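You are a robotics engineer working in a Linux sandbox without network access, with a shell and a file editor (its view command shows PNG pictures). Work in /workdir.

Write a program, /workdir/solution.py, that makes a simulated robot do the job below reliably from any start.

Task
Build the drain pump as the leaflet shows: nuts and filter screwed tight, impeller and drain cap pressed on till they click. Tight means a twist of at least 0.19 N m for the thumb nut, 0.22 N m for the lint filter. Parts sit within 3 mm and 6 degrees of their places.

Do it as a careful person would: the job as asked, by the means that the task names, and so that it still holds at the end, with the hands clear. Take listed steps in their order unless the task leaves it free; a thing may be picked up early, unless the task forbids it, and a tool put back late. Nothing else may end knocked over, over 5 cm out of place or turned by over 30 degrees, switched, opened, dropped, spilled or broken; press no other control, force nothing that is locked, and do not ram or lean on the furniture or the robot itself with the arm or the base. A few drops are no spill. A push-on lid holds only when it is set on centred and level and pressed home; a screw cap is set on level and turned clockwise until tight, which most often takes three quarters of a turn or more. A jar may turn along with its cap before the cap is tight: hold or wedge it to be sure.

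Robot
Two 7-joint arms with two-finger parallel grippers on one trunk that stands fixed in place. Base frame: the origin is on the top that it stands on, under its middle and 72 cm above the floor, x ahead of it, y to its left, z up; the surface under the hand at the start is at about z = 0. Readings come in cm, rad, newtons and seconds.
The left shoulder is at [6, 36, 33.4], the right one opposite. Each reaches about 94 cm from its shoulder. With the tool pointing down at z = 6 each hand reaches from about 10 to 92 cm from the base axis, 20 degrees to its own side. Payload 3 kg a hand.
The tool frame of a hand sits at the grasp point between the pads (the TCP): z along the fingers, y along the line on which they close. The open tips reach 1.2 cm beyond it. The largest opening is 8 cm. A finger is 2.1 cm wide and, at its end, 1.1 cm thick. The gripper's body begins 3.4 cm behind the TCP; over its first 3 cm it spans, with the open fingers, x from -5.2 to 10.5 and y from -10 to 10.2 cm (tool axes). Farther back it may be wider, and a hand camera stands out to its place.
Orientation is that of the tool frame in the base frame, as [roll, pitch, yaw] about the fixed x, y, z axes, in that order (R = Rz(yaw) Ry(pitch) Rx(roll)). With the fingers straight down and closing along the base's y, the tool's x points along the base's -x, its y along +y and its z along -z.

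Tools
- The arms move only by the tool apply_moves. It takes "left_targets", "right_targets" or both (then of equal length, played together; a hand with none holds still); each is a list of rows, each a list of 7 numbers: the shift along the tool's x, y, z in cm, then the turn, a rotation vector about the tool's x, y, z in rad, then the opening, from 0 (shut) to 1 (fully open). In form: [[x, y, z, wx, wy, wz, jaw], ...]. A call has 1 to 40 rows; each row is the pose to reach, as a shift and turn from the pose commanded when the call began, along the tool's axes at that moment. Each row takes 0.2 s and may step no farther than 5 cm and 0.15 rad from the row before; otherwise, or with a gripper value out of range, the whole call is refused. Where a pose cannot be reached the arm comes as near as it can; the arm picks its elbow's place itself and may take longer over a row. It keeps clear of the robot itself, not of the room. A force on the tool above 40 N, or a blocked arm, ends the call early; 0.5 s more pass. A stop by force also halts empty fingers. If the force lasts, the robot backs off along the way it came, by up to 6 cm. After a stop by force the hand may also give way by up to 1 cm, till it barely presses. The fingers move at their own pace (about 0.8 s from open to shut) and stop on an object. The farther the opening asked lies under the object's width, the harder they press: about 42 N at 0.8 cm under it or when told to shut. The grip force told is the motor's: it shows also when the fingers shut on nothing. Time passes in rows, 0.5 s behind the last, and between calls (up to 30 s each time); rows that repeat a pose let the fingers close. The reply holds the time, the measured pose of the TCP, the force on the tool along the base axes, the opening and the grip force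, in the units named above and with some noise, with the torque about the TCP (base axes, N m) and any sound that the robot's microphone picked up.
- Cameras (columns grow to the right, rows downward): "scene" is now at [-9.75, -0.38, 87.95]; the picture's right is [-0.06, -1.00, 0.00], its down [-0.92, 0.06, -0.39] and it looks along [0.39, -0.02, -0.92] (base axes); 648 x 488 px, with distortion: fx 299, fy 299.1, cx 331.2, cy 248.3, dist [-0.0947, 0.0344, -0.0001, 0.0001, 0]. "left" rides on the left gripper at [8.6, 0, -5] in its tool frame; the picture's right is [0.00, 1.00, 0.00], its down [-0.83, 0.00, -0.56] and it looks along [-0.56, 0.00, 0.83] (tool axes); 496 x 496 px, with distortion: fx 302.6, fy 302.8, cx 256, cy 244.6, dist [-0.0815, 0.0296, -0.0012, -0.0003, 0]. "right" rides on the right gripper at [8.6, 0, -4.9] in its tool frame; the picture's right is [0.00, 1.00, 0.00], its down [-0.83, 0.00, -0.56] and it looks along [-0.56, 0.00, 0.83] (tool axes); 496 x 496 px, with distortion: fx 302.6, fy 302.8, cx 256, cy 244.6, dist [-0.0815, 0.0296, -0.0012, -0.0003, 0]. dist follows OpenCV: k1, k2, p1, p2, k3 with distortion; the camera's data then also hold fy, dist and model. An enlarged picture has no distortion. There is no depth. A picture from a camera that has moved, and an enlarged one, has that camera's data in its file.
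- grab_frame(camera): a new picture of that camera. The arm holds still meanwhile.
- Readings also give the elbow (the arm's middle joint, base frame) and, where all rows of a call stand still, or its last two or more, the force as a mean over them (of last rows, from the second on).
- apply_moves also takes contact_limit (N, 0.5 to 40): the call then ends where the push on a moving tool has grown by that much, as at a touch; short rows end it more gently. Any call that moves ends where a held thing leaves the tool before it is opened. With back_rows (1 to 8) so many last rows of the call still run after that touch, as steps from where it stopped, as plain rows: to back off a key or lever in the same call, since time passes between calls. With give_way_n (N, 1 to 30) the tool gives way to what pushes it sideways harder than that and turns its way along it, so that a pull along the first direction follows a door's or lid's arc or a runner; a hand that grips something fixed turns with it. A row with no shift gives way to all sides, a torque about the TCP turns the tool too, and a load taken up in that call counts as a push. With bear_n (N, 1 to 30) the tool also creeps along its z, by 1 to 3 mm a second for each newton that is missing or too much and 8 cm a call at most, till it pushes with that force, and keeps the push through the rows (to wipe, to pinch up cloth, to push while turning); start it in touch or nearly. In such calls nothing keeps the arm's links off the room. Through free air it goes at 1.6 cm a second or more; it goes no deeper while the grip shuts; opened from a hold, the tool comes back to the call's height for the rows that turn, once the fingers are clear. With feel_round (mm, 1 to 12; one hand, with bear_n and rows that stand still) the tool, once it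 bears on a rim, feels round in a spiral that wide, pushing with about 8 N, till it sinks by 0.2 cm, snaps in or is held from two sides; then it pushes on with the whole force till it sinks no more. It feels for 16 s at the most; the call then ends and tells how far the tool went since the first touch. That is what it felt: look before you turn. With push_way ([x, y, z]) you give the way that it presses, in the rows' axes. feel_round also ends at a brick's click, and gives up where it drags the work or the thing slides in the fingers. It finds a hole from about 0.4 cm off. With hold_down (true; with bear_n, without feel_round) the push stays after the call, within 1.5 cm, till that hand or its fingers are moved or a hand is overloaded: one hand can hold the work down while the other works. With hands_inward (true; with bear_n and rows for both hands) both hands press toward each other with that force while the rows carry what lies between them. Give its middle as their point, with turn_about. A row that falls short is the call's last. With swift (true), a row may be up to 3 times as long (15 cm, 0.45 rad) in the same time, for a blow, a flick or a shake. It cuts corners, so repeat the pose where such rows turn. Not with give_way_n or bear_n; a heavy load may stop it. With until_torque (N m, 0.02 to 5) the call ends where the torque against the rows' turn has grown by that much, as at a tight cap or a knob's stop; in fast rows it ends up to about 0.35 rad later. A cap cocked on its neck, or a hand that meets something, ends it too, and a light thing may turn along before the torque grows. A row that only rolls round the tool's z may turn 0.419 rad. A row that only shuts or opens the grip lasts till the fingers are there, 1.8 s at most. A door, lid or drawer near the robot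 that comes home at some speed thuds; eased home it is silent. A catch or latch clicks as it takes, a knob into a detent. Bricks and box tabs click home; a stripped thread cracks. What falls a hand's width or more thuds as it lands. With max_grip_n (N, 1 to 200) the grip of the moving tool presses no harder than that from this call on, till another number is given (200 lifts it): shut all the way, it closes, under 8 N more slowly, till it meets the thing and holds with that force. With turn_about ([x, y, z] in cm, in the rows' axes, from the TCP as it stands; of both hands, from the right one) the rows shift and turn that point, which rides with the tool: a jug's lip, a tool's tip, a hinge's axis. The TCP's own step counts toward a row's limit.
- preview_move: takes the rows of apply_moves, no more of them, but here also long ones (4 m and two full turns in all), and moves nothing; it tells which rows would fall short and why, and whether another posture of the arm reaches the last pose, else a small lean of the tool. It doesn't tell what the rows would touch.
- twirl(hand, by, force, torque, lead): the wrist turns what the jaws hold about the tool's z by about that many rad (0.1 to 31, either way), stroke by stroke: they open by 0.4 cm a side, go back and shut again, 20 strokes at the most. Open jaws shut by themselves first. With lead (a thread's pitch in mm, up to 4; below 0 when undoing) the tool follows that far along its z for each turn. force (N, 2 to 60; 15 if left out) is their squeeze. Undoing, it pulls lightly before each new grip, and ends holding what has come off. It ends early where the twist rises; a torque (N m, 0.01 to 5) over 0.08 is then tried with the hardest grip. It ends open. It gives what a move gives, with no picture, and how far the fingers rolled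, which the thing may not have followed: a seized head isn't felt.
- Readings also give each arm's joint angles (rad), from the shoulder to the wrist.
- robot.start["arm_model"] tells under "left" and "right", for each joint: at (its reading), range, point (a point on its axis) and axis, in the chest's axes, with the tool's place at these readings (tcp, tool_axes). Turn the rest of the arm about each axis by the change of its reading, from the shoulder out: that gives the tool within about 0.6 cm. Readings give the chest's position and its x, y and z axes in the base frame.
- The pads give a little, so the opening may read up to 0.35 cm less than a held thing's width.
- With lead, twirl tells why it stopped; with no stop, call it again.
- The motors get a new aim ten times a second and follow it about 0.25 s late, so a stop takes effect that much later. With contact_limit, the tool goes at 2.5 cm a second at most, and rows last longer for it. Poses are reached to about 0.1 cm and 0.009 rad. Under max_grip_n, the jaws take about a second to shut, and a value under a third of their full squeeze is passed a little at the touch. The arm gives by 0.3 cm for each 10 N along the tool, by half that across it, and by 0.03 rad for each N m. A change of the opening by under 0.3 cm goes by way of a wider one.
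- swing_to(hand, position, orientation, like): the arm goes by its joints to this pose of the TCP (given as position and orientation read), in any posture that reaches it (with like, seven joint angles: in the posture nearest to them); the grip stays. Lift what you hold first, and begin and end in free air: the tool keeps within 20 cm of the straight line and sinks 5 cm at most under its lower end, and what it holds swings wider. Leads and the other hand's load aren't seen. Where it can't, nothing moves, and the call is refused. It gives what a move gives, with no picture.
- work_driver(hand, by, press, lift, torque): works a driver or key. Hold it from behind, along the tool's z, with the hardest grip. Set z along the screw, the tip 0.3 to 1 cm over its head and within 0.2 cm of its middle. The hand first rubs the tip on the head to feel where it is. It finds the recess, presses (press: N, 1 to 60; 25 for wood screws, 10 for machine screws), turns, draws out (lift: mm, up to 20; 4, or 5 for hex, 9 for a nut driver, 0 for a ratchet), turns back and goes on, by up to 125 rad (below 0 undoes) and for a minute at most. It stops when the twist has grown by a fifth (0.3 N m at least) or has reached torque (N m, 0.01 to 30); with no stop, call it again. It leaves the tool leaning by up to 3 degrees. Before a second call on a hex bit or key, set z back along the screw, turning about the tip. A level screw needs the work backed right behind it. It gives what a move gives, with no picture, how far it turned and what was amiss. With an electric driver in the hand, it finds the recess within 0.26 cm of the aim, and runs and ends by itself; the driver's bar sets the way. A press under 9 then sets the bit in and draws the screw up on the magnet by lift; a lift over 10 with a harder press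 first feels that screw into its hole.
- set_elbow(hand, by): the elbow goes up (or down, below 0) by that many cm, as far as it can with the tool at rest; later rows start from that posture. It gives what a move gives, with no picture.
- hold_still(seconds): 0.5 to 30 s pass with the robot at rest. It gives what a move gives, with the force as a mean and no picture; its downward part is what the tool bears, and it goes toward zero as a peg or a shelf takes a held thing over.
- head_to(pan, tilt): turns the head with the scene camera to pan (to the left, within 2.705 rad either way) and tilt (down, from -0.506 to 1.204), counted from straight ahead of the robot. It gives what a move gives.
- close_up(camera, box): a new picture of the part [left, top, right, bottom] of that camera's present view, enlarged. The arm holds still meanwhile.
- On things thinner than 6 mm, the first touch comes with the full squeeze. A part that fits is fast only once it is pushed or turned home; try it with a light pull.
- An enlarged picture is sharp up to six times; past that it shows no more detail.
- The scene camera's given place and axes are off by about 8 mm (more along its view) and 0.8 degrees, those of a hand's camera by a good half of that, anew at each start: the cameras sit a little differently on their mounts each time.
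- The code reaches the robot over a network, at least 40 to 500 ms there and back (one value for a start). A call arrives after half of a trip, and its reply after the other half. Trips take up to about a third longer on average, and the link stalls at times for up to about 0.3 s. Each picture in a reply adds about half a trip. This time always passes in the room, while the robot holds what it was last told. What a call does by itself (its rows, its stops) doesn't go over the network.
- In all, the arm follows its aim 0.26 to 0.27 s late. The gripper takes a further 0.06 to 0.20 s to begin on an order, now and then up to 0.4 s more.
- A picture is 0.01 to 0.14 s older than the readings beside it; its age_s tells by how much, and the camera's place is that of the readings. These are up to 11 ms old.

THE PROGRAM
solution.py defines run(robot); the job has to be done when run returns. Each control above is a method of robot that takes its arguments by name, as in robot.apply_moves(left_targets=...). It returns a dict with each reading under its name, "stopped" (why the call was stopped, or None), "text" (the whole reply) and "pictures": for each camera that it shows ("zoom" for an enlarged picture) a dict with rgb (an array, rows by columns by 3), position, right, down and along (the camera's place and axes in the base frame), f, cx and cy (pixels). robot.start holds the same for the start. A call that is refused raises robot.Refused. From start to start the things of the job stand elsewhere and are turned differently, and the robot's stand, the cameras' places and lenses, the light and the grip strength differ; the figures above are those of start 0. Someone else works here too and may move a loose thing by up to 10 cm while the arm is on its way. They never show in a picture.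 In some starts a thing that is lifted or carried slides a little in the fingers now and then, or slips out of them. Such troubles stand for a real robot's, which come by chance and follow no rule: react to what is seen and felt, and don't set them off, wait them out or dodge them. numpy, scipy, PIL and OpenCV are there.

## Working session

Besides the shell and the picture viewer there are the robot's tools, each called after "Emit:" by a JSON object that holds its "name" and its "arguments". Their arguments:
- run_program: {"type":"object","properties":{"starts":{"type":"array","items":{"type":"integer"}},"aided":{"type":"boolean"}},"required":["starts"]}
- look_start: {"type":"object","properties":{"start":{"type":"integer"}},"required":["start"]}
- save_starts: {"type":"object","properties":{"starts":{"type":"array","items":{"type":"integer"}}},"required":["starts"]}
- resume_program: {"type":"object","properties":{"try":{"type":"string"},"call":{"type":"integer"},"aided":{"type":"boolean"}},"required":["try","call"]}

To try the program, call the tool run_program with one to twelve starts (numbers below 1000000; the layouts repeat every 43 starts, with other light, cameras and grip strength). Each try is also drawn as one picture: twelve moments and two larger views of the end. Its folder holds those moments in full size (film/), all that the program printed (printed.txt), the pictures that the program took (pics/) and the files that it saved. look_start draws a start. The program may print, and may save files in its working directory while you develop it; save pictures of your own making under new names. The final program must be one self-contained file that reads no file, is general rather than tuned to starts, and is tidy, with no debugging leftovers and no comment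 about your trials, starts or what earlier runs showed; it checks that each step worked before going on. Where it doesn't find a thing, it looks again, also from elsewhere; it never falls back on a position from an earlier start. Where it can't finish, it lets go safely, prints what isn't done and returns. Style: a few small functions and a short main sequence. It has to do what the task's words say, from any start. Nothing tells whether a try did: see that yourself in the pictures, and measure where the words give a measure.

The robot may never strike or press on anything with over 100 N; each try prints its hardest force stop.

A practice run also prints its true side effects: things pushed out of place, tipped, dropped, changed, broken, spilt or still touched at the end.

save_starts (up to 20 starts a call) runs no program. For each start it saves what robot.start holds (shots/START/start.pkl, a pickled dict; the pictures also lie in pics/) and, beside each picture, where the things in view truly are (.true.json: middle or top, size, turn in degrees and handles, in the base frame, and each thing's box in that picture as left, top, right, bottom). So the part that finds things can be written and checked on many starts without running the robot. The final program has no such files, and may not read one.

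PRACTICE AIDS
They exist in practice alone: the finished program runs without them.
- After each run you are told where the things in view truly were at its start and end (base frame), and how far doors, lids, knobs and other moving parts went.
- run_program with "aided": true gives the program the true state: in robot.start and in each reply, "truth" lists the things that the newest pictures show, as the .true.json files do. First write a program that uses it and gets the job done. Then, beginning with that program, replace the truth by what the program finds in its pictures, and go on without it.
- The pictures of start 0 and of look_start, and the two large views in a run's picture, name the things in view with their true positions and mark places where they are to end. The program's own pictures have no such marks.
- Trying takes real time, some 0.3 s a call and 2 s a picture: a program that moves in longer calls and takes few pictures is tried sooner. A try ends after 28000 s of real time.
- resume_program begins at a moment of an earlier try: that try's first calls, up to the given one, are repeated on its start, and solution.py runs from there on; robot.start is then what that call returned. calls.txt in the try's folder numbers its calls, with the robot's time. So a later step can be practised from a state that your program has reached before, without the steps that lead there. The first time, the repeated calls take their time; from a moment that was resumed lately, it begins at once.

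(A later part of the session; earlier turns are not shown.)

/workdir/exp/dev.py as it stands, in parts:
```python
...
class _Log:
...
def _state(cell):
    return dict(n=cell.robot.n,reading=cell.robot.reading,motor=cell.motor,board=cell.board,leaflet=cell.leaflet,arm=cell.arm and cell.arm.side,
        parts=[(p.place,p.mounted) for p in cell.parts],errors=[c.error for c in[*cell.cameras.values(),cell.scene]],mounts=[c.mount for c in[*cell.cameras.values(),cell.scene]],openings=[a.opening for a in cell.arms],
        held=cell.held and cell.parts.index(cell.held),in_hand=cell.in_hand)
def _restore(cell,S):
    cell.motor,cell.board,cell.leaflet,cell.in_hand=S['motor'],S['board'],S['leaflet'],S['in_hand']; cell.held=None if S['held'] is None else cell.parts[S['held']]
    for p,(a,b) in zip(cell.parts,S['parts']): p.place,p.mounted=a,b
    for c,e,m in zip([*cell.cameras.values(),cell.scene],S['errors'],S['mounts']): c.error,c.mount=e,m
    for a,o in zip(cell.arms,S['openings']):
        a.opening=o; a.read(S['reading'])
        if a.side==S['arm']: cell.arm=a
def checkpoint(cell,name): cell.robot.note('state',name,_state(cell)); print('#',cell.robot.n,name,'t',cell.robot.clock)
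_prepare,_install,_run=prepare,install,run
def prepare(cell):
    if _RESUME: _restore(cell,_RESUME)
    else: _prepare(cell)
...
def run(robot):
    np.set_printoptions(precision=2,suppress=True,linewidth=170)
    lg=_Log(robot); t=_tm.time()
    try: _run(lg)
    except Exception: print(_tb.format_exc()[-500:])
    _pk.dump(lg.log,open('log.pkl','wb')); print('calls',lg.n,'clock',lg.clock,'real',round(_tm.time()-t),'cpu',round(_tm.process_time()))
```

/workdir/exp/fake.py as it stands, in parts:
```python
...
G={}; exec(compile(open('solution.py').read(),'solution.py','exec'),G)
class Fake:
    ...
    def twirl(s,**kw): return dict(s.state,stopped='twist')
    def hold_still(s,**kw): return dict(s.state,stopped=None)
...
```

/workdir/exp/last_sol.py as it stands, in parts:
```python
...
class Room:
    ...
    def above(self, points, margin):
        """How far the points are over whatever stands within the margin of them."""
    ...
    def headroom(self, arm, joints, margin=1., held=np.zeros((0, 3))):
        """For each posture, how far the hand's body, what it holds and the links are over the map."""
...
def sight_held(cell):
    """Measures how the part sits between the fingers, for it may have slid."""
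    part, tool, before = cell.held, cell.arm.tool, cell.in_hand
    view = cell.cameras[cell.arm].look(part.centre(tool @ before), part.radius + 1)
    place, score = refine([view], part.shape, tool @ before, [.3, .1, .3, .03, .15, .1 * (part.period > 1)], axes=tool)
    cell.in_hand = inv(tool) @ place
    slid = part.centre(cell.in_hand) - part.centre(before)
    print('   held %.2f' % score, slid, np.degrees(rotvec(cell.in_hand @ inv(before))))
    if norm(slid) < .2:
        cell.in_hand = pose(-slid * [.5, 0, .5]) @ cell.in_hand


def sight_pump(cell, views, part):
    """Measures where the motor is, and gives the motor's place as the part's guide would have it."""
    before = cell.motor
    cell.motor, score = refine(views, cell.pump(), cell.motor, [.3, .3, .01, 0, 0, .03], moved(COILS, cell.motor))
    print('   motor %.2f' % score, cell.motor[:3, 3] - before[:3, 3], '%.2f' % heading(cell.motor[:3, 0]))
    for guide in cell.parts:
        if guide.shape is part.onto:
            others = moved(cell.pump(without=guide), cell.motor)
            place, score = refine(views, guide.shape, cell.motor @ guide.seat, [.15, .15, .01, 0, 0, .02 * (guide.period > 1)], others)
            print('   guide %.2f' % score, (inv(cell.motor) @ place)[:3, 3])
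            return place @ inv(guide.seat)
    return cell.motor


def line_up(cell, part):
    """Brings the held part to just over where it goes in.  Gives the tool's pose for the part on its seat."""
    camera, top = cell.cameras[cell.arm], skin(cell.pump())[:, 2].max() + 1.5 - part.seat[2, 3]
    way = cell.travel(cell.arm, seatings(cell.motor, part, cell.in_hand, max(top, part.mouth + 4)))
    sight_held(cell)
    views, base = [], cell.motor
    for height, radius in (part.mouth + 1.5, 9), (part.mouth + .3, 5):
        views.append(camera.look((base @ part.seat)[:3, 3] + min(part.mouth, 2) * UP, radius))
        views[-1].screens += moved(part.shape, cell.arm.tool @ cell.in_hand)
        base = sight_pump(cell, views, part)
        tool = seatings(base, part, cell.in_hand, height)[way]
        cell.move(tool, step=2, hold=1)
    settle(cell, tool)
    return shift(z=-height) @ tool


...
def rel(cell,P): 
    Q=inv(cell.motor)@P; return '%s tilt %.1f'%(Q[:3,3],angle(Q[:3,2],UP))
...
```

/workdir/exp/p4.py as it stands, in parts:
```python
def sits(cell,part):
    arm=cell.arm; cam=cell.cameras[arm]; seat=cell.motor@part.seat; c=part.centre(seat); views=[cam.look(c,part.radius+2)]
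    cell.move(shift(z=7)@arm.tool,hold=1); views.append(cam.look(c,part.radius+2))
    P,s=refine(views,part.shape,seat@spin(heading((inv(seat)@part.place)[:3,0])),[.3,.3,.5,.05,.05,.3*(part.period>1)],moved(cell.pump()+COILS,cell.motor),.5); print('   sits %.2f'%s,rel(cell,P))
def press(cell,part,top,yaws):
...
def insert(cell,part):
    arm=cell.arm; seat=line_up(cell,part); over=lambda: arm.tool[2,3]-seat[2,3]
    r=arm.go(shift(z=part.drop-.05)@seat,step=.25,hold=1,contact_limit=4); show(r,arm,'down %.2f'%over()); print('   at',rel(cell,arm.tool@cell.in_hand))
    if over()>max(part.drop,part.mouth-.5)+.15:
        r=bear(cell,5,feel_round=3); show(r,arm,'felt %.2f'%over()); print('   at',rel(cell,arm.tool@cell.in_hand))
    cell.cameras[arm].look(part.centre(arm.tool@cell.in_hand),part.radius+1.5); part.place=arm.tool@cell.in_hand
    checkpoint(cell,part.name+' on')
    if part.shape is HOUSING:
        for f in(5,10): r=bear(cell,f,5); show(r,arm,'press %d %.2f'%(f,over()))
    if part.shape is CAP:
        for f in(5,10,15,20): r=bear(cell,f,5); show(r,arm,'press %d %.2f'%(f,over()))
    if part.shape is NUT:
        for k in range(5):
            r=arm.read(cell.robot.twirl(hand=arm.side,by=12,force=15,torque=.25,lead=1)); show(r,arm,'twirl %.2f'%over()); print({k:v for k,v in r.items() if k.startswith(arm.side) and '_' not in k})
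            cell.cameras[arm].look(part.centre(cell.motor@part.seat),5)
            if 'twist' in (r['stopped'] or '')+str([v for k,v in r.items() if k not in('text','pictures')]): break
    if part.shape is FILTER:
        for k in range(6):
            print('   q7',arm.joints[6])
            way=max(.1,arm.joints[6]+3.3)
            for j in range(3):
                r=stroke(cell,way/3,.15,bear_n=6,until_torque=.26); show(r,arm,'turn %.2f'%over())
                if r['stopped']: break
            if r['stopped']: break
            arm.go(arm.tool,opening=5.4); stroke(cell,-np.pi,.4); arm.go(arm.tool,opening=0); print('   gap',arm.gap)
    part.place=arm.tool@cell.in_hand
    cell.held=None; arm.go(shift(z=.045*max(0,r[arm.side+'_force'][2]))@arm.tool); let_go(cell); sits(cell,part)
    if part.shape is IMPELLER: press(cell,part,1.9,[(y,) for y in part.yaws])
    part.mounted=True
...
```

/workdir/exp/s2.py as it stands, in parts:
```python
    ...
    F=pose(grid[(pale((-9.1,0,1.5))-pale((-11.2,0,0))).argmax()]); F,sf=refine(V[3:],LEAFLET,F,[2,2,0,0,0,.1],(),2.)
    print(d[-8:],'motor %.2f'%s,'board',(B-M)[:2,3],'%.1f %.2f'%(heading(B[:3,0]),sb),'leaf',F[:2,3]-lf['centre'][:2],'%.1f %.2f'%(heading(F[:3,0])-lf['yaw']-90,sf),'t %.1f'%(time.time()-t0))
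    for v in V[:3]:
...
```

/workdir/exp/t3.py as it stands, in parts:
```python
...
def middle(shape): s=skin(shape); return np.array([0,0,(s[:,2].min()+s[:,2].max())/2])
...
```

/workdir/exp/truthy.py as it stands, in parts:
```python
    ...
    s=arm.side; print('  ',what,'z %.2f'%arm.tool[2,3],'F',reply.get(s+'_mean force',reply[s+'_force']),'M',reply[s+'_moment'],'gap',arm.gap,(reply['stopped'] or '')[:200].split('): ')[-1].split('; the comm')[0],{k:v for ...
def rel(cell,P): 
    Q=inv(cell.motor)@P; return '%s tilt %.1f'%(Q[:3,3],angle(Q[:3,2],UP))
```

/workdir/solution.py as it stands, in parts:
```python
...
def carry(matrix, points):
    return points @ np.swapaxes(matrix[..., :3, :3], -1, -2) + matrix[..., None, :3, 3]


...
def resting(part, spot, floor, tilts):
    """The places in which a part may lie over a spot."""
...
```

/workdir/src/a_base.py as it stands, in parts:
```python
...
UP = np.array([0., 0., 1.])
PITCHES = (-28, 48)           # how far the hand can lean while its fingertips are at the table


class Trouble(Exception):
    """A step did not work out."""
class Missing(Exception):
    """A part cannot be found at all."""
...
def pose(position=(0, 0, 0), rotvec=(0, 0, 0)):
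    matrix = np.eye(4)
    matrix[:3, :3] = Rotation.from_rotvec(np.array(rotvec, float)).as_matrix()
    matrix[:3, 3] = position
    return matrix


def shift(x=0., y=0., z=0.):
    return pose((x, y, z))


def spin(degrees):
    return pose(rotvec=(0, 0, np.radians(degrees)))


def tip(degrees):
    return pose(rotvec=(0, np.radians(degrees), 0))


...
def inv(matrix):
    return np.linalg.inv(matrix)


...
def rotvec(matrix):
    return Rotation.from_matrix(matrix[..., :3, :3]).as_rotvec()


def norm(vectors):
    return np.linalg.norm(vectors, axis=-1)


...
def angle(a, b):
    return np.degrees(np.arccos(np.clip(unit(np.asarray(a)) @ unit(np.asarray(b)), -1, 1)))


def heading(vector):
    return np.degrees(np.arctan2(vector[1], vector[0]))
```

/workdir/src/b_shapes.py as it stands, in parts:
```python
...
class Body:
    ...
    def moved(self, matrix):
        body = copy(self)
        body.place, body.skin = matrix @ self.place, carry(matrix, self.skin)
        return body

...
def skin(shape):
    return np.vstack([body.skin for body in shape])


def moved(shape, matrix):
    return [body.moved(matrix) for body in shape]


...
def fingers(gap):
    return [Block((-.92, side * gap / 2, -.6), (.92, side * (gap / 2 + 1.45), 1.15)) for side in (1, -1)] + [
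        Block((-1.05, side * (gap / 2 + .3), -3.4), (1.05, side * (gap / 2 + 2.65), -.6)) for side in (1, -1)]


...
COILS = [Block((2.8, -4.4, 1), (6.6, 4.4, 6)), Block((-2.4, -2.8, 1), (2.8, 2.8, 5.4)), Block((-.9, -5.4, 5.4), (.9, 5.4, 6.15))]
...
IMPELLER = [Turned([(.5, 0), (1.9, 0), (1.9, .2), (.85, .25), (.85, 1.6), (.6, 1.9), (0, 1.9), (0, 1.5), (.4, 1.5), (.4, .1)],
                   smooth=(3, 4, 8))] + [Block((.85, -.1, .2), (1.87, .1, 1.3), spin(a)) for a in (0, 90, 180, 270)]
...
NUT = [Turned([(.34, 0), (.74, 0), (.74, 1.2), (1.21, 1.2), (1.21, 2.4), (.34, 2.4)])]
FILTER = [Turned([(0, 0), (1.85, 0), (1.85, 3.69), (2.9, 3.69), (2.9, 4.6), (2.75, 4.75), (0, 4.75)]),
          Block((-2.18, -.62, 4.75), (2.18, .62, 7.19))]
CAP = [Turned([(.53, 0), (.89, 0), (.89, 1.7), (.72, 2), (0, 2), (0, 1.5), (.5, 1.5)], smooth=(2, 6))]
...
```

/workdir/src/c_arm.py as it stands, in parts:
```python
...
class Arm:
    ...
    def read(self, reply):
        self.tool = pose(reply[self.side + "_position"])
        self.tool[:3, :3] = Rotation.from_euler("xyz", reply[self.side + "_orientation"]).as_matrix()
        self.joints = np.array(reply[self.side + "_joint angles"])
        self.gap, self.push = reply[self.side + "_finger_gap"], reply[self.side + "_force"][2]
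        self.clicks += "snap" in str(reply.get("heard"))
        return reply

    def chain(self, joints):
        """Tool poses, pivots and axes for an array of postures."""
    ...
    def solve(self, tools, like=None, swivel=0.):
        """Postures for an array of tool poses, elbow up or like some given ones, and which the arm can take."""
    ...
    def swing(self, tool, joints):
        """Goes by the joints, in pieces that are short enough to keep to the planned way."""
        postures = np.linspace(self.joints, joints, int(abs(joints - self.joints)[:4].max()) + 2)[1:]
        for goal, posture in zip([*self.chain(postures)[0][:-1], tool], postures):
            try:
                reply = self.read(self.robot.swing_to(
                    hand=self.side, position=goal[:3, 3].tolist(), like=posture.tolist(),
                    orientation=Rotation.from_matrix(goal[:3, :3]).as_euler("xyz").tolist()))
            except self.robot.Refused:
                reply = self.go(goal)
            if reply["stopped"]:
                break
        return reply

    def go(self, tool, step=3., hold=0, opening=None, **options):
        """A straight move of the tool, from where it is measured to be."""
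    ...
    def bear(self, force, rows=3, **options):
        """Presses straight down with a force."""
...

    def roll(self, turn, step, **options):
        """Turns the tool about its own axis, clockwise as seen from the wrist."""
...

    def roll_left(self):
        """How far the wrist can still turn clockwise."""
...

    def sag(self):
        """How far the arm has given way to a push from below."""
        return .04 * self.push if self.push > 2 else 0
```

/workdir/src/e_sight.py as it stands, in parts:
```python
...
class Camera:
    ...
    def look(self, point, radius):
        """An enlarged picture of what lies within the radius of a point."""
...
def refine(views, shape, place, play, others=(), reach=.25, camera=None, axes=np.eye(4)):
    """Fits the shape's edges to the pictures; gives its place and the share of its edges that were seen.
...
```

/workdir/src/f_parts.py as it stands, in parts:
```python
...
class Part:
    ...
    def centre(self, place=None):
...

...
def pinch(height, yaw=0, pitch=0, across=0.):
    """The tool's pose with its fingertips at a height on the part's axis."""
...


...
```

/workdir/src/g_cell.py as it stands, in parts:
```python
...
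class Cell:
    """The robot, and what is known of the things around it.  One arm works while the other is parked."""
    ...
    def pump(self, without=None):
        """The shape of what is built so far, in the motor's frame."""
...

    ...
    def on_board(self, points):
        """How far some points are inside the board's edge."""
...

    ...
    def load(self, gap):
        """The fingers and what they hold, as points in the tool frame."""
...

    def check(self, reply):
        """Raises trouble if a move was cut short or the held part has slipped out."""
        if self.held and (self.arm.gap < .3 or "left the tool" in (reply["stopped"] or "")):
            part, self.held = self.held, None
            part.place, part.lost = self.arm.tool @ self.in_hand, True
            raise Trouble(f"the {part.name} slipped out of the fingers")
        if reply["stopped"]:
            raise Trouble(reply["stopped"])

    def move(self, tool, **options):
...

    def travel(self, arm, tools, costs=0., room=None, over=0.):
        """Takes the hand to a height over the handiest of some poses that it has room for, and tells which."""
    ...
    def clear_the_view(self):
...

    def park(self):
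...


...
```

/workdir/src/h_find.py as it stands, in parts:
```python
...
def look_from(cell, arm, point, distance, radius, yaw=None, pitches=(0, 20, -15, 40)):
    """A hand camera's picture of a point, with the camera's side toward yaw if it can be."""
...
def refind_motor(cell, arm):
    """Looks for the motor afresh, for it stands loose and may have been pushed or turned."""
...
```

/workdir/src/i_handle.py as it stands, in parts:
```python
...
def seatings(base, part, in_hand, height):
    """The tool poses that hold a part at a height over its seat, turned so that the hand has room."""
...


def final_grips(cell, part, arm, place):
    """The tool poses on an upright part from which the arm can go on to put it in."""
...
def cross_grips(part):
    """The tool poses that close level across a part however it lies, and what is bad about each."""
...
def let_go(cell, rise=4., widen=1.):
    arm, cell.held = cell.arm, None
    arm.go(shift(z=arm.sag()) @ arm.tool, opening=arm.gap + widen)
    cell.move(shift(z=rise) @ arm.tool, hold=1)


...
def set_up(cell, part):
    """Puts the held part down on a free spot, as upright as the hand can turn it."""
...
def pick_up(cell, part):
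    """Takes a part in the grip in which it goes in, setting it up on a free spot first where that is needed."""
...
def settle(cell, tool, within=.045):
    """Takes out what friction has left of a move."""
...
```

```bash
cd /workdir && python3 - <<'E'
p='/workdir/src/c_arm.py'; s=open(p).read()
a=s.index('    def sag(self)')
s=s[:a]+'''    def ease(self):
        """Takes back what is left of a push."""
        if self.push > 2:
            self.go(shift(z=.04 * self.push) @ self.tool)
'''
open(p,'w').write(s)
p='/workdir/src/i_handle.py'; s=open(p).read()
s=s.replace('''    arm.go(shift(z=arm.sag()) @ arm.tool, opening=arm.gap + widen)
''','''    arm.ease()
    arm.go(arm.tool, opening=arm.gap + widen)
''')
open(p,'w').write(s)
E
cat > src/j_fit.py <<'E'


# ---------------------------------------------------------------- putting in

def sight_held(cell):
    """Measures how the part sits between the fingers, for it may have slid."""
    part, tool, before = cell.held, cell.arm.tool, cell.in_hand
    view = cell.cameras[cell.arm].look(part.centre(tool @ before), part.radius + 1.2)
    play = [.3, .1, .3, .03, .15, .1 * (part.period > 1)]
    place, score = refine([view], part.shape, tool @ before, play, axes=tool)
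    if score < .55:
        slides = [shift(x, 0, z) @ tip(pitch) for x, z, pitch in product((0, -.5, .5), (0, .5, -.4), (0, -12, 12))]
        other, better = max((refine([view], part.shape, tool @ slide @ before, play, axes=tool) for slide in slides),
                            key=lambda fit: fit[1])
        print('   held? %.2f %.2f' % (score, better))  # dev
        if better > score + .08:
            place, score = other, better
    cell.in_hand = inv(tool) @ place
    slid = part.centre(cell.in_hand) - part.centre(before)
    print('   held %.2f' % score, slid, np.degrees(rotvec(cell.in_hand @ inv(before))))  # dev
    if norm(slid) < .2:
        cell.in_hand = pose(-slid * [.5, 0, .5]) @ cell.in_hand
    planned = inv(part.hold)
    if score < .35 or angle(cell.in_hand[:3, 2], planned[:3, 2]) > 6 or norm((cell.in_hand - planned)[:3, 3]) > .55:
        raise Trouble(f"the {part.name} has slid between the fingers")


def sight_pump(cell, views, part):
    """Measures where the pump is, and gives the motor's place as the part's guide would have it."""
    base, score = refine(views, cell.pump(), cell.motor, [.3, .3, .01, 0, 0, .003], moved(COILS, cell.motor))
    print('   motor %.2f' % score, base[:3, 3] - cell.motor[:3, 3], '%.2f' % heading(base[:3, 0]), end=' ')  # dev
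    for guide in cell.parts:
        if guide.shape is part.onto:
            others = moved(cell.pump(without=guide), base)
            place, seen = refine(views, guide.shape, base @ guide.seat, [.15, .15, .01, 0, 0, .003 * (guide.period > 1)], others)
            print('guide %.2f' % seen, (inv(base) @ place)[:3, 3], end='')  # dev
            base, score = place @ inv(guide.seat), max(score, seen)
    print()  # dev
    if score < .25:
        raise Trouble("the pump is not where it was")
    return base


def line_up(cell, part):
    """Brings the held part to just over where it goes in.  Gives the tool's pose for the part on its seat."""
    camera, top = cell.cameras[cell.arm], skin(cell.pump())[:, 2].max() + 1.5 - part.seat[2, 3]
    way = cell.travel(cell.arm, seatings(cell.motor, part, cell.in_hand, max(top, part.mouth + 4)))
    views, base = [], cell.motor
    for height, radius in (part.mouth + 1.5, 9), (part.mouth + .3, 5):
        sight_held(cell)
        views.append(camera.look((base @ part.seat)[:3, 3] + min(part.mouth, 2) * UP, radius))
        views[-1].screens += moved(part.shape, cell.arm.tool @ cell.in_hand)
        base = sight_pump(cell, views, part)
        tool = seatings(base, part, cell.in_hand, height)[way]
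        cell.move(tool, step=2, hold=1, contact_limit=8)
    settle(cell, tool)
    return shift(z=-height) @ tool


def put_in(cell, part):
    """Lowers the held part into its place, and feels for the way where it catches."""
    arm = cell.arm
    for _ in range(3):
        seat = line_up(cell, part)
        for _ in range(2):
            goal = shift(*(arm.tool - seat)[:2, 3], part.drop - .05) @ seat
            cell.check(arm.go(goal, step=.25, hold=1, contact_limit=4), touch=True)
            print('   down %.2f' % (arm.tool - seat)[2, 3], rel(cell, arm.tool @ cell.in_hand))  # dev
            if (arm.tool - seat)[2, 3] > part.drop + .15:
                cell.check(r := arm.bear(5, feel_round=3), touch=True)
                print('   felt %.2f' % (arm.tool - seat)[2, 3], rel(cell, arm.tool @ cell.in_hand), why(r))  # dev
            if (arm.tool - seat)[2, 3] < part.drop + .15:
                part.place = arm.tool @ cell.in_hand
                return
            if (arm.tool - seat)[2, 3] > part.mouth - .25:
                break
        cell.move(shift(z=part.mouth + 2 - (arm.tool - seat)[2, 3]) @ arm.tool, step=.5)
    raise Trouble(f"the {part.name} does not go in")


def height_on_pump(cell, part):
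    """How far over its seat a part is seen to be; None if it is not on the pump.  Measures the motor too."""
    arm, views = cell.arm, []
    for turn in 0, 180:
        if turn:
            look_from(cell, arm, part.centre(cell.motor @ part.seat), 14, 9, heading(arm.tool[:3, 0]) + turn)
        views += [cell.cameras[arm].look(part.centre(cell.motor @ part.seat), radius) for radius in (11, part.radius + 2)]
        motor, score = refine(views[::2], cell.pump(part), cell.motor, [.3, .3, .01, 0, 0, .02],
                              moved(COILS + moved(part.shape, part.seat), cell.motor), .35)
        print('   motor %.2f' % score, motor[:3, 3] - cell.motor[:3, 3], '%.2f' % heading(motor[:3, 0]), end=' ')  # dev
        if score > .45:
            cell.motor = motor
        else:
            refind_motor(cell, arm)
        seat, others = cell.motor @ part.seat, moved(cell.pump(part) + COILS, cell.motor)
        fits = [refine(views[1::2], part.shape, seat @ shift(z=height) @ spin(around), [.1, .1, .3, .05, .05, .3 * (part.period > 1)], others)
                for height in np.arange(0, part.mouth + .5, .5) for around in range(0, part.period % 360 or 1, 15)]
        part.place, score = max(fits, key=lambda fit: fit[1] - .03 * (fit[0] - seat)[2, 3])
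        print('sits %.2f' % score, rel(cell, part.place))  # dev
        if score > (.5 if turn else .62) and (turn or (part.place - seat)[2, 3] < .3):
            return (part.place - seat)[2, 3]


def press_home(cell):
    """Presses harder and harder, till the part under or between the fingers clicks."""
    arm, clicks = cell.arm, cell.arm.clicks
    for force in 6, 12, 20, 28:
        r = arm.bear(force, 5)
        print('   press', force, '%.2f' % arm.tool[2, 3], r[arm.side + '_force'], r.get('heard'), why(r))  # dev
        if arm.clicks > clicks:
            break
    arm.ease()
    return arm.clicks > clicks


def reach_for(cell, tools, opening):
    """Brings the fingers down to the handiest of some poses at the pump."""
    arm = cell.arm
    arm.opening = opening
    tool = tools[cell.travel(arm, shift(z=6) @ np.array(tools))]
    cell.move(shift(z=1.6) @ tool, hold=1, contact_limit=8)
    settle(cell, shift(z=1.6) @ tool)
    return arm.go(tool, step=.25, hold=1, contact_limit=4)


def press_from_above(cell, part):
    top = cell.motor @ part.seat @ shift(z=2 * part.middle[2])
    reach_for(cell, [top @ pinch(0, yaw) for yaw in part.yaws], 0)
    clicked = press_home(cell)
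    cell.arm.opening = 4
    cell.move(shift(z=5) @ cell.arm.tool, hold=1)
    return clicked


def tighten_nut(cell):
    """Runs the nut between the fingers down its rod till it is tight."""
    arm = cell.arm
    for _ in range(6):
        reply = arm.read(cell.robot.twirl(hand=arm.side, by=12, force=15, torque=NUT_TWIST, lead=1))
        print('   twirl %.2f' % arm.tool[2, 3], reply.get('fingers rolled'), reply.get('strokes'), arm.gap, reply.get('heard'), why(reply))  # dev
        if reply["stopped"]:
            break
    return "rose to the torque" in (reply["stopped"] or "")


def tighten_filter(cell):
    """Screws in the filter between the fingers by its tab, half a turn at a time, till it is tight."""
    arm = cell.arm
    for _ in range(12):
        r = reply = arm.roll(max(.1, arm.roll_left()), .14, bear_n=5, until_torque=.1)
        print('   roll %.2f q7 %.2f' % (arm.tool[2, 3], arm.joints[6]), r[arm.side + '_force'], r[arm.side + '_moment'], r.get('heard'), why(r))  # dev
        while reply["stopped"] and arm.roll_left() > -.1:
            r = arm.roll(.06, .03)
            r = arm.read(cell.robot.hold_still(seconds=.5))
            print('   nudge %.2f q7 %.2f' % (arm.tool[2, 3], arm.joints[6]), r[arm.side + '_force'], r[arm.side + '_moment'], r.get('heard'), why(r))  # dev
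            if abs(r[arm.side + "_moment"][2]) > FILTER_TWIST:
                return True
        arm.ease()
        arm.go(arm.tool, opening=5.3)
        arm.roll(-np.pi, .4)
        arm.go(arm.tool, opening=0)
        print('   gap', arm.gap)  # dev
    return False


def fasten(cell, part):
    """Lets go of a part that is in its place, screws or presses it home if it needs that, and tells if it is fast."""
    fast, cell.held, part.mounted = True, None, True
    if part.shape is NUT:
        fast = tighten_nut(cell)
    elif part.shape is FILTER:
        fast = tighten_filter(cell)
    elif part.shape is CAP:
        fast = press_home(cell)
    let_go(cell, 6)
    if part.shape is IMPELLER:
        fast = press_from_above(cell, part)
    return fast
E
cat > src/k_main.py <<'E'


# ---------------------------------------------------------------- the job

def recover(cell):
    """After trouble: gets the hand clear and empty, and makes sure of the motor."""
    arm = cell.arm or cell.arms[0]
    arm.ease()
    if not cell.held:
        arm.go(arm.tool, opening=arm.gap + .8)
    arm.go(shift(z=5) @ arm.tool, step=1.5)
    if cell.held:
        set_up(cell, cell.held)
    refind_motor(cell, arm)


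def install(cell, part):
    """Takes a part from where it lies to its place, again and again if need be, till it is seen to sit there."""
    troubled = False
    for _ in range(6):
        try:
            if troubled:
                recover(cell)
            if not part.mounted:
                pick_up(cell, part)
                checkpoint(cell, part.name + ' held')  # dev
                put_in(cell, part)
                checkpoint(cell, part.name + ' in')  # dev
                fast = fasten(cell, part)
            height = height_on_pump(cell, part)
            print('   RESULT', part.name, fast, height)  # dev
            if height is not None:
                return
            part.mounted, part.lost = False, True
            raise Trouble(f"the {part.name} is not in its place")
        except Trouble as trouble:
            print("Trying again:", trouble)
            troubled = True
    raise Missing(f"the {part.name} cannot be fitted")


def run(robot):
    cell = Cell(robot)
    try:
        prepare(cell)
        for part in cell.parts:
            if part.name not in SKIP:  # dev
                install(cell, part)
    except (Trouble, Missing) as trouble:
        print("Not done:", trouble)
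    cell.park()
E
python3 - <<'E'
p='/workdir/src/g_cell.py'; s=open(p).read()
s=s.replace('''    def check(self, reply):
        """Raises trouble if a move was cut short or the held part has slipped out."""''','''    def check(self, reply, touch=False):
        """Raises trouble if the held part has slipped out, or a move was cut short that was not meant to touch."""''')
s=s.replace('''        if reply["stopped"]:
            raise''','''        if reply["stopped"] and not touch:
            raise''')
open(p,'w').write(s)
p='/workdir/src/a_base.py'; s=open(p).read()
s=s.replace('''PITCHES = (-28, 48)           # how far the hand can lean while its fingertips are at the table
''','''PITCHES = (-28, 48)           # how far the hand can lean while its fingertips are at the table
NUT_TWIST, FILTER_TWIST = .26, .3         # N m, safely over the 0.19 and 0.22 that count as tight
''')
open(p,'w').write(s)
p='/workdir/exp/dev.py'; s=open(p).read()
s=s.replace("parts=[(p.place,p.mounted) for p in cell.parts]","parts=[(p.place,p.mounted,p.lost) for p in cell.parts]").replace("for p,(a,b) in zip(cell.parts,S['parts']): p.place,p.mounted=a,b","for p,(a,b,c) in zip(cell.parts,S['parts']): p.place,p.mounted,p.lost=a,b,c")
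s=s.replace("_prepare,_install,_run=","""def rel(cell,P):
    Q=inv(cell.motor)@P; return '%s t%.1f'%(Q[:3,3],angle(Q[:3,2],UP))
def why(r): return (r['stopped'] or '')[:200].split('): ')[-1].split('; the comm')[0][:60]
SKIP=globals().get('SKIP',())
_out=[]
def print(*a,end='\\n'):
    _out.append(' '.join(map(str,a))+end)
    if a and str(a[0])[0] not in ' #': _bi.print(_LG[0].n if _LG else '',*a,end=end)
_LG=[]
_prepare,_install,_run=""")
s=s.replace("lg=_Log(robot); t=_tm.time()","lg=_Log(robot); t=_tm.time(); _LG.append(lg)")
s=s.replace("""; print('calls',lg.n,'clock',lg.clock,'real',round(_tm.time()-t),'cpu',round(_tm.process_time()))""","""; print('calls',lg.n,'clock',lg.clock,'real',round(_tm.time()-t),'cpu',round(_tm.process_time())); open('out.txt','w').write(''.join(_out))""")
s=s.replace("_out.append(' '.join(map(str,a))+end)","_out.append((str(_LG[0].n) if _LG and (not _out or _out[-1].endswith('\\n')) else '')+' '+' '.join(map(str,a))+end)")
open(p,'w').write(s)
E
sed -n 1,60p exp/dev.py | tail -28; ls runs/028_start43; cat runs/028_start43/calls.txt | head -5
```

```text
    cell.motor,cell.board,cell.leaflet,cell.in_hand=S['motor'],S['board'],S['leaflet'],S['in_hand']; cell.held=None if S['held'] is None else cell.parts[S['held']]
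    for p,(a,b,c) in zip(cell.parts,S['parts']): p.place,p.mounted,p.lost=a,b,c
    for c,e,m in zip([*cell.cameras.values(),cell.scene],S['errors'],S['mounts']): c.error,c.mount=e,m
    for a,o in zip(cell.arms,S['openings']):
        a.opening=o; a.read(S['reading'])
        if a.side==S['arm']: cell.arm=a
def checkpoint(cell,name): cell.robot.note('state',name,_state(cell)); print('#',cell.robot.n,name,'t',cell.robot.clock)
def rel(cell,P):
    Q=inv(cell.motor)@P; return '%s t%.1f'%(Q[:3,3],angle(Q[:3,2],UP))
def why(r): return (r['stopped'] or '')[:200].split('): ')[-1].split('; the comm')[0][:60]
SKIP=globals().get('SKIP',())
_out=[]
def print(*a,end='\n'):
    _out.append((str(_LG[0].n) if _LG and (not _out or _out[-1].endswith('\n')) else '')+' '+' '.join(map(str,a))+end)
    if a and str(a[0])[0] not in ' #': _bi.print(_LG[0].n if _LG else '',*a,end=end)
_LG=[]
_prepare,_install,_run=prepare,install,run
def prepare(cell):
    if _RESUME: _restore(cell,_RESUME)
    else: _prepare(cell)
def install(cell,part):
    if not part.mounted: checkpoint(cell,part.name); _install(cell,part)
def run(robot):
    np.set_printoptions(precision=2,suppress=True,linewidth=170)
    lg=_Log(robot); t=_tm.time(); _LG.append(lg)
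    try: _run(lg)
    except Exception: print(_tb.format_exc()[-500:])
    _pk.dump(lg.log,open('log.pkl','wb')); print('calls',lg.n,'clock',lg.clock,'real',round(_tm.time()-t),'cpu',round(_tm.process_time())); open('out.txt','w').write(''.join(_out))
calls.txt
film
film.png
log.pkl
pics
printed.txt
solution.py
1 1.8 s apply_moves
2 3.8 s apply_moves
3 5.9 s swing_to
4 8.1 s swing_to
5 9.3 s apply_moves
```

```bash
cd /workdir && cat > mk.sh <<'E'
#!/bin/sh
# mk.sh [files between the source and the dev harness]
cd /workdir; cat src/[a-y]_*.py "$@" exp/dev.py > solution.py
E
cat > exp/fk2.py <<'E'
"""planning sweep with a kinematic fake: python3 exp/fk2.py LAYOUT..."""
import sys; args=sys.argv[1:]; exec(open('/workdir/exp/fake.py').read().split("if __name__")[0])
import os; os.makedirs('/tmp/fk',exist_ok=True)
g=type('g',(),{})(); g.__dict__=G; pose,shift,spin,tip=g.pose,g.shift,g.spin,g.tip
NAMES={'magnet rotor':'rotor','brass bearing':'bearing','shaft seal':'shaft seal','impeller':'impeller','red housing seal':'red seal','pump housing':'housing','thumb nut':'nut','green filter seal':'green seal','lint filter':'filter','drain cap':'drain cap'}
C=[]
def survey(cell):
    C[:]=[cell]
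    for t in cell.robot._r.truth:
        c=np.array(t['centre'])
        if 'leaflet' in t['name']: cell.leaflet=shift(c[0]+1,c[1],0)@spin(t['yaw']+90)
        if 'red' in t['name']: cell.motor=cell.board=shift(c[0]-3,c[1]-21.5,1)
        for p in cell.parts:
            if p.lost and p.name.endswith(NAMES.get(t['name'],'?')):
                p.place=pose(c)@spin(t['yaw']+90)@tip(t['tilt'])@pose(-p.middle); p.lost=False
                if t['tilt']: p.place=shift(z=t['foot_top_z'][0]-g.carry(p.place,p.skin)[:,2].min())@p.place
                break
    return [cell.scene.look((33,0,0),9)]
def settle_part(cell,part,*a):
    if getattr(part,'relaid',0):
        part.relaid=0; c=part.centre(); floor=float(cell.on_board(c[None])[0]>0)
        part.place=g.resting(part,c,floor,0 if part.tilt<45 else part.lies[0])[0]
    return part.place,1
_su=g.set_up
def set_up(cell,part): _su(cell,part); part.relaid=1
def search(cell,part): raise g.Missing('search '+part.name)
G.update(survey=survey,calibrate=lambda v,m:(m,1),note_parts=lambda *a:None,make_out=settle_part,polish=lambda c,p,v,P:(P,1),refine=lambda v,s,p,*a,**k:(p,1),set_up=set_up,search=search,
  find_motor=lambda v,gs,*a,**k:(gs[len(gs)//2],1))
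_take=g.take
def take(cell,part,grip): cell.robot._r.width=grip.width-.1; _take(cell,part,grip)
G['take']=take
_am=Fake.apply_moves
def am(s,**kw):
    r=_am(s,**kw); k='left' if 'left_targets' in kw else 'right'
    if kw[k+'_targets'][-1][6]==0: s.state[k+'_finger_gap']=r[k+'_finger_gap']=getattr(s,'width',0)
    if 'bear_n' in kw: r['heard']='snap'
    if 'until_torque' in kw and np.random.rand()<.4: r['stopped']='torque'
    return r
Fake.apply_moves=am; Fake.twirl=lambda s,**k:dict(s.state,stopped='rose to the torque')
Fake.hold_still=lambda s,**k:dict(s.state,stopped=None,left_moment=[0,0,1],right_moment=[0,0,1])
for n in args:
    os.chdir('/workdir'); f=Fake(n); os.chdir('/tmp/fk'); G['_out'].clear(); G['_LG'].clear(); print('layout',n,flush=True); G['run'](f); os.rename('out.txt',f'out{n}.txt')
    print('  relays',[l.split('set up')[1].strip() for l in G['_out'] if 'set up' in l],flush=True)
E
./mk.sh; export OMP_NUM_THREADS=1; python3 exp/fk2.py 1 > /tmp/a.txt 2>&1 & python3 exp/fk2.py 0 > /tmp/b.txt 2>&1; wait; cat /tmp/a.txt /tmp/b.txt
```

```text
layout 1
68 sits 1.00 [0.  0.  2.2] t0.0
84 guide 1.00 [0.  0.  2.2]87 guide 1.00 [0.  0.  2.2]93 sits 1.00 [0.  0.  5.6] t0.0
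103 Trying again: there is no room for the fingers at the shaft seal
112 Trying again: there is no room for the fingers at the shaft seal
121 Trying again: there is no room for the fingers at the shaft seal
130 Trying again: there is no room for the fingers at the shaft seal
139 Trying again: there is no room for the fingers at the shaft seal
148 Trying again: there is no room for the fingers at the shaft seal
148 Not done: the shaft seal cannot be fitted
153 calls 153 clock 194.06580281396182 real 61 cpu 62
  relays []
layout 0
67 sits 1.00 [0.  0.  2.2] t0.0
86 guide 1.00 [0.  0.  2.2]89 guide 1.00 [0.  0.  2.2]95 sits 1.00 [0.  0.  5.6] t0.0
99 Trying again: there is no room for the fingers at the shaft seal
107 Trying again: there is no room for the fingers at the shaft seal
115 Trying again: there is no room for the fingers at the shaft seal
123 Trying again: there is no room for the fingers at the shaft seal
131 Trying again: there is no room for the fingers at the shaft seal
139 Trying again: there is no room for the fingers at the shaft seal
139 Not done: the shaft seal cannot be fitted
144 calls 144 clock 228.77784385623366 real 19 cpu 20
  relays []
```

```bash
cd /workdir && sed -i "s/if a and str(a\[0\])\[0\] not in ' #':/if a and str(a[0])[0] not in ' #sg' or str(a[:1])[2:7]=='start':/" exp/dev.py && cat > exp/d1.py <<'E'
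import sys; sys.argv=['x']; exec(open('/workdir/exp/fk2.py').read())
globals().update({k:v for k,v in G.items() if k not in('print','survey','search','set_up','take')})
f=Fake(1); cell=Cell(_Log(f)); cell.clear_the_view(); survey(cell); part=cell.parts[2]; print(part.place)
cg=list(cross_grips(part)); print(len(cg))
for arm in cell.arms:
    room=cell.room(arm,part); load=skin(fingers(3.4))
    for tools in np.array(final_grips(cell,part,arm,part.place)),np.array([t for t,c in cg]):
        if not len(tools): print('none'); continue
        q,ok=arm.solve(tools); w=norm((arm.chain(q)[1][:, 5] - arm.pivots[0])[:, :2]) > 22
        h=room.headroom(arm,q,.25,load); print(arm.side,len(tools),ok.sum(),(ok&w).sum(),np.sort(h[ok&w])[-5:],np.sort(room.above(carry(tools,load),.25).min(1))[-3:])
E
python3 exp/d1.py
```

```text
[[ 0.94551858 -0.32556815  0.         18.9       ]
 [ 0.32556815  0.94551858  0.         23.9       ]
 [ 0.          0.          1.          0.045     ]
 [ 0.          0.          0.          1.        ]]
972
none
left 972 95 90 [-1.22797895 -0.9931953  -0.98776886 -0.75298339 -0.46277162] [0.17455372 0.23305417 0.24090805]
right 36 30 30 [-0.62467891 -0.62467834 -0.62467795 -0.6246778  -0.62467775] [-0.47421371 -0.37390269  0.37531977]
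right 972 811 811 [-0.47629391 -0.40206168 -0.21390781 -0.1371773   0.04847829] [0.17455372 0.23305417 0.24090805]
```

```bash
cd /workdir && grep -l "shaft seal" runs/02[0-6]*/printed.txt; grep -A8 "shaft seal t" runs/024*/printed.txt | cut -c1-150; python3 - <<'E'
import pickle,glob,numpy as np
L=pickle.load(open(glob.glob('/workdir/runs/024*')[0]+'/log.pkl','rb'))
for n,a,r in L:
    for s in('left','right'):
        if s+'_targets' in a and r[s+'_position'][2]<2.5: print(s,r[s+'_position'],np.degrees(r[s+'_orientation']).round(),r[s+'_finger_gap'],r['stopped'])
E
cat exp/t9.py; cat exp/e13.py; cat runs/025*/printed.txt | head -30 | cut -c1-220
```

```text
runs/022_start1/printed.txt
runs/024_start1/printed.txt
# 114 shaft seal t 0
   held 0.85 [ 0.04  0.07 -0.1 ] [-0.89  0.6   0.  ]
   motor 0.61 [-0.   -0.01 -0.  ] -0.52
   guide 0.54 [0.   0.03 2.2 ]
   motor 0.61 [-0.   -0.01 -0.  ] -0.52
   guide 0.52 [0.04 0.05 2.2 ]
   down 1.76 z 11.57 F [-0.5, 0.2, -1.1] M [0.0, 0.03, -0.03] gap 2.05 the force on the tool changed by as much as was asked {}
   at [0.06 0.03 8.95] tilt 0.3
   felt 1.21 z 11.02 F [-0.75, 0.35, 4.6] M [0.03, -0.02, 0.0] gap 2.05 it sank and bears again, or is held from two sides {'the right tool went since
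import pickle,re,collections,sys
sys.path.insert(0,'exp')
exec(open('/workdir/solution.py').read().split('def prepare')[0])
L=pickle.load(open('runs/025_start1/log.pkl','rb'))
class R: start=pickle.load(open('shots/1/start.pkl','rb'))
cell=Cell(R); arm=cell.arms[1]; cell.board=cell.motor=shift(200,0,1); cell.leaflet=shift(80,0,0); room=cell.room(arm)
print(np.round(arm.pivots,1),np.round(arm.limits,2))
Rr=collections.defaultdict(list)
for i,e in enumerate(L):
    if e[0]=='note' and e[1][0]=='probe':
        _,name,c,az,yaw,z,pitch=e[1]; r=L[i+1][2]
        t=r.get('right hand would fall short','')
        m=re.search(r'\(row (\d+): ([^;]*); short by ([\d.]+) cm',t); D=[34,*range(30,6,-2)]
        d=D[int(m[1])-1]+float(m[3]) if m else 8
        ds=np.arange(8,40,.5); T=np.array([shift(c[0]+x*np.cos(np.radians(az)),c[1]+x*np.sin(np.radians(az)),z)@hand_down(yaw,pitch) for x in ds])
        ok=np.isfinite(postures(arm,room,T,skin(fingers(4)))[1]); mine=ds[ok.argmax()] if ok.any() else 99
        Rr[name,z,pitch,az].append('%3d:%4.0f/%2.0f%s'%(yaw,d,mine,'!' if mine<d else ' '))
for k in sorted(Rr): print('%-22s'%str(k),''.join(Rr[k]))

def prepare(cell): pass
def install(cell,part): pass
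def run(robot):
    cell=Cell(robot); cell.clear_the_view(); arm=cell.arms[1]; cell.arm=arm
    def sw(T):
        q,ok=arm.solve(T[None]); 
        if ok[0]: arm.swing(T,q[0]); arm.go(T,hold=1)
        return ok[0]
    sw(ready(arm))
    for name,c,azs,home in(('other',(6,36),(-75,-50,-25,5),(38,10)),('mast',(0,0),(-45,0,45),(38,0)),('own',(6,-36),(70,40,10,-30),(42,-28))):
        for yaw in range(0,360,30):
            if not sw(shift(*home,38)@hand_down(yaw)): continue
            for az in azs:
                for z,pitch in((2,0),(20,0),(2,-25),(2,40)):
                    if (z,pitch)!=(2,0) and azs.index(az)%2==0: continue
                    rows=[]
                    for d in [34,*range(30,6,-2)]:
                        T=shift(c[0]+d*np.cos(np.radians(az)),c[1]+d*np.sin(np.radians(az)),z)@hand_down(yaw,pitch); w=inv(arm.tool)@T
                        rows.append([*w[:3,3].tolist(),*rotvec(w).tolist(),.5])
                    robot.note('probe',name,c,az,yaw,z,pitch)
                    try: robot.preview_move(right_targets=rows)
                    except robot.Refused as e: print(e)
calls 343 clock 242.7 real 376 cpu 3
```

```bash
cd /workdir && python3 - <<'E'
import pickle,glob,numpy as np
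for d in sorted(glob.glob('/workdir/runs/02[1-4]*')):
  L=pickle.load(open(d+'/log.pkl','rb')); print(d)
  for n,a,r in L:
    for s in('left','right'):
        if s+'_targets' in a and s+'_position' in r and r[s+'_position'][2]<2.0 and r[s+'_position'][1]>20: print(s,r[s+'_position'],np.degrees(r[s+'_orientation']).round(),r[s+'_finger_gap'],r['stopped'],r[s+'_force'])
E
./mk.sh; python3 exp/t9.py | grep -v mast | cut -c1-170
```

```text
/workdir/runs/021_start1
/workdir/runs/022_start1
right [18.72, 23.8, 1.63] [180.  10.  -0.] 3.38 None [-0.7, 0.2, 0.2]
right [18.72, 23.8, 1.63] [180.  10.   0.] 2.05 None [0.0, 0.1, -0.2]
/workdir/runs/023_start1
/workdir/runs/024_start1
[[  6.  -36.   33.4]
 [  6.  -36.   33.4]
 [ -1.  -37.6  64.2]
 [  6.6 -34.8  66. ]
 [ 40.5 -22.6  50.5]
 [ 40.5 -22.6  50.5]
 [ 48.8 -19.7  39.8]] [[-2.86  2.86]
 [-1.73  1.73]
 [-2.86  2.86]
 [ 0.1   3.04]
 [-2.86  2.86]
 [-0.58  3.12]
 [-3.65  2.08]]
('other', 2, -25, -50)   0:  18/20  30:  20/22  60:  22/24 150:  22/99 180:  22/99 210:  22/35 240:  20/24 270:  16/18 300:  14/16 330:  14/16 
('other', 2, -25, 5)     0:  43/15! 30:  46/99  60:  48/99 150:  39/99 180:  29/26!210:  25/24!240:  22/24 270:  21/24 300:  20/22 330:  37/17!
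('other', 2, 0, -75)     0:  21/23  30:  21/23  60:  19/21 150:  19/34 180:  21/23 210:  21/23 240:  19/22 270:  16/18 300:  17/18 330:  19/21 
('other', 2, 0, -50)     0:  20/22  30:  21/23  60:  21/23 150:  21/22 180:  20/22 210:  22/24 240:  21/23 270:  19/21 300:  16/19 330:  17/19 
('other', 2, 0, -25)     0:  17/19  30:  20/22  60:  21/23 150:  21/24 180:  20/22 210:  20/22 240:  21/24 270:  21/23 300:  19/20 330:  17/18 
('other', 2, 0, 5)       0:  37/18! 30:  37/19! 60:  38/22!150:  37/20!180:  37/23!210:  38/22!240:  37/22!270:  37/24!300:  37/22!330:  37/20!
('other', 2, 40, -50)    0:  24/26  30:  21/23  60:  20/22 150:  15/17 180:  16/18 210:  20/22 240:  23/24 270:  24/26 300:  27/32 330:  26/30 
('other', 2, 40, 5)      0:  32/30! 30:  24/28  60:  23/26 150:  38/16!180:  46/99 210:  51/99 240:  52/99 270:  52/99 300:  52/99 330:  41/99 
('other', 20, 0, -50)    0:  21/22  30:  22/23  60:  20/23 150:  19/22 180:  21/22 210:  22/24 240:  20/23 270:  18/21 300:  19/19 330:  20/19!
('other', 20, 0, 5)      0:  36/18! 30:  36/19! 60:  36/22!150:  36/20!180:  36/23!210:  36/22!240:  36/22!270:  36/24!300:  36/22!330:  36/20!
('own', 2, -25, -30)     0:  19/21  30:  19/21  90:  22/24 120:  23/24 150:  24/99 180:  21/38 210:  22/24 240:  20/22 270:  18/21 300:  15/21 330:  17/22 
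('own', 2, -25, 40)      0:  16/22  30:  16/21  90:  18/21 120:  21/23 150:  22/24 180:  30/27!210:  25/99 240:  23/99 270:  22/24 300:  22/23 330:  20/22 
('own', 2, 0, -30)       0:  18/38  30:  20/38  90:  21/31 120:  21/31 150:  21/31 180:  18/31 210:  21/31 240:  21/31 270:  21/31 300:  17/31 330:  16/31 
('own', 2, 0, 10)        0:  16/31  30:  17/31  90:  21/31 120:  21/31 150:  18/31 180:  21/31 210:  21/31 240:  21/31 270:  21/31 300:  21/31 330:  19/31 
('own', 2, 0, 40)        0:  19/31  30:  25/31  90:  20/99 120:  21/31 150:  21/31 180:  19/31 210:  21/31 240:  21/31 270:  20/31 300:  21/31 330:  21/31 
('own', 2, 0, 70)        0:  21/31  30:  19/31  90:  17/31 120:  20/99 150:  21/31 180:  21/31 210:  19/31 240:  21/31 270:  21/31 300:  20/31 330:  21/31 
('own', 2, 40, -30)      0:  58/30! 30:  55/25! 90:  17/20 120:  14/16 150:  14/16 180:  14/16 210:  18/20 240:  20/22 270:  23/24 300:  24/30 330:  51/99 
('own', 2, 40, 40)       0:  24/26  30:  52/99  90:  24/25 120:  21/22 150:  19/21 180:  14/16 210:  15/16 240:  15/16 270:  16/18 300:  21/22 330:  23/24 
('own', 20, 0, -30)      0:  26/32  30:  26/32  90:  24/32 120:  24/32 150:  24/32 180:  24/32 210:  26/32 240:  26/32 270:  24/32 300:  26/32 330:  26/32 
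('own', 20, 0, 40)       0:  24/32  30:  26/32  90:  24/99 120:  24/32 150:  24/32 180:  24/32 210:  24/32 240:  24/32 270:  24/32 300:  24/32 330:  24/32 
```

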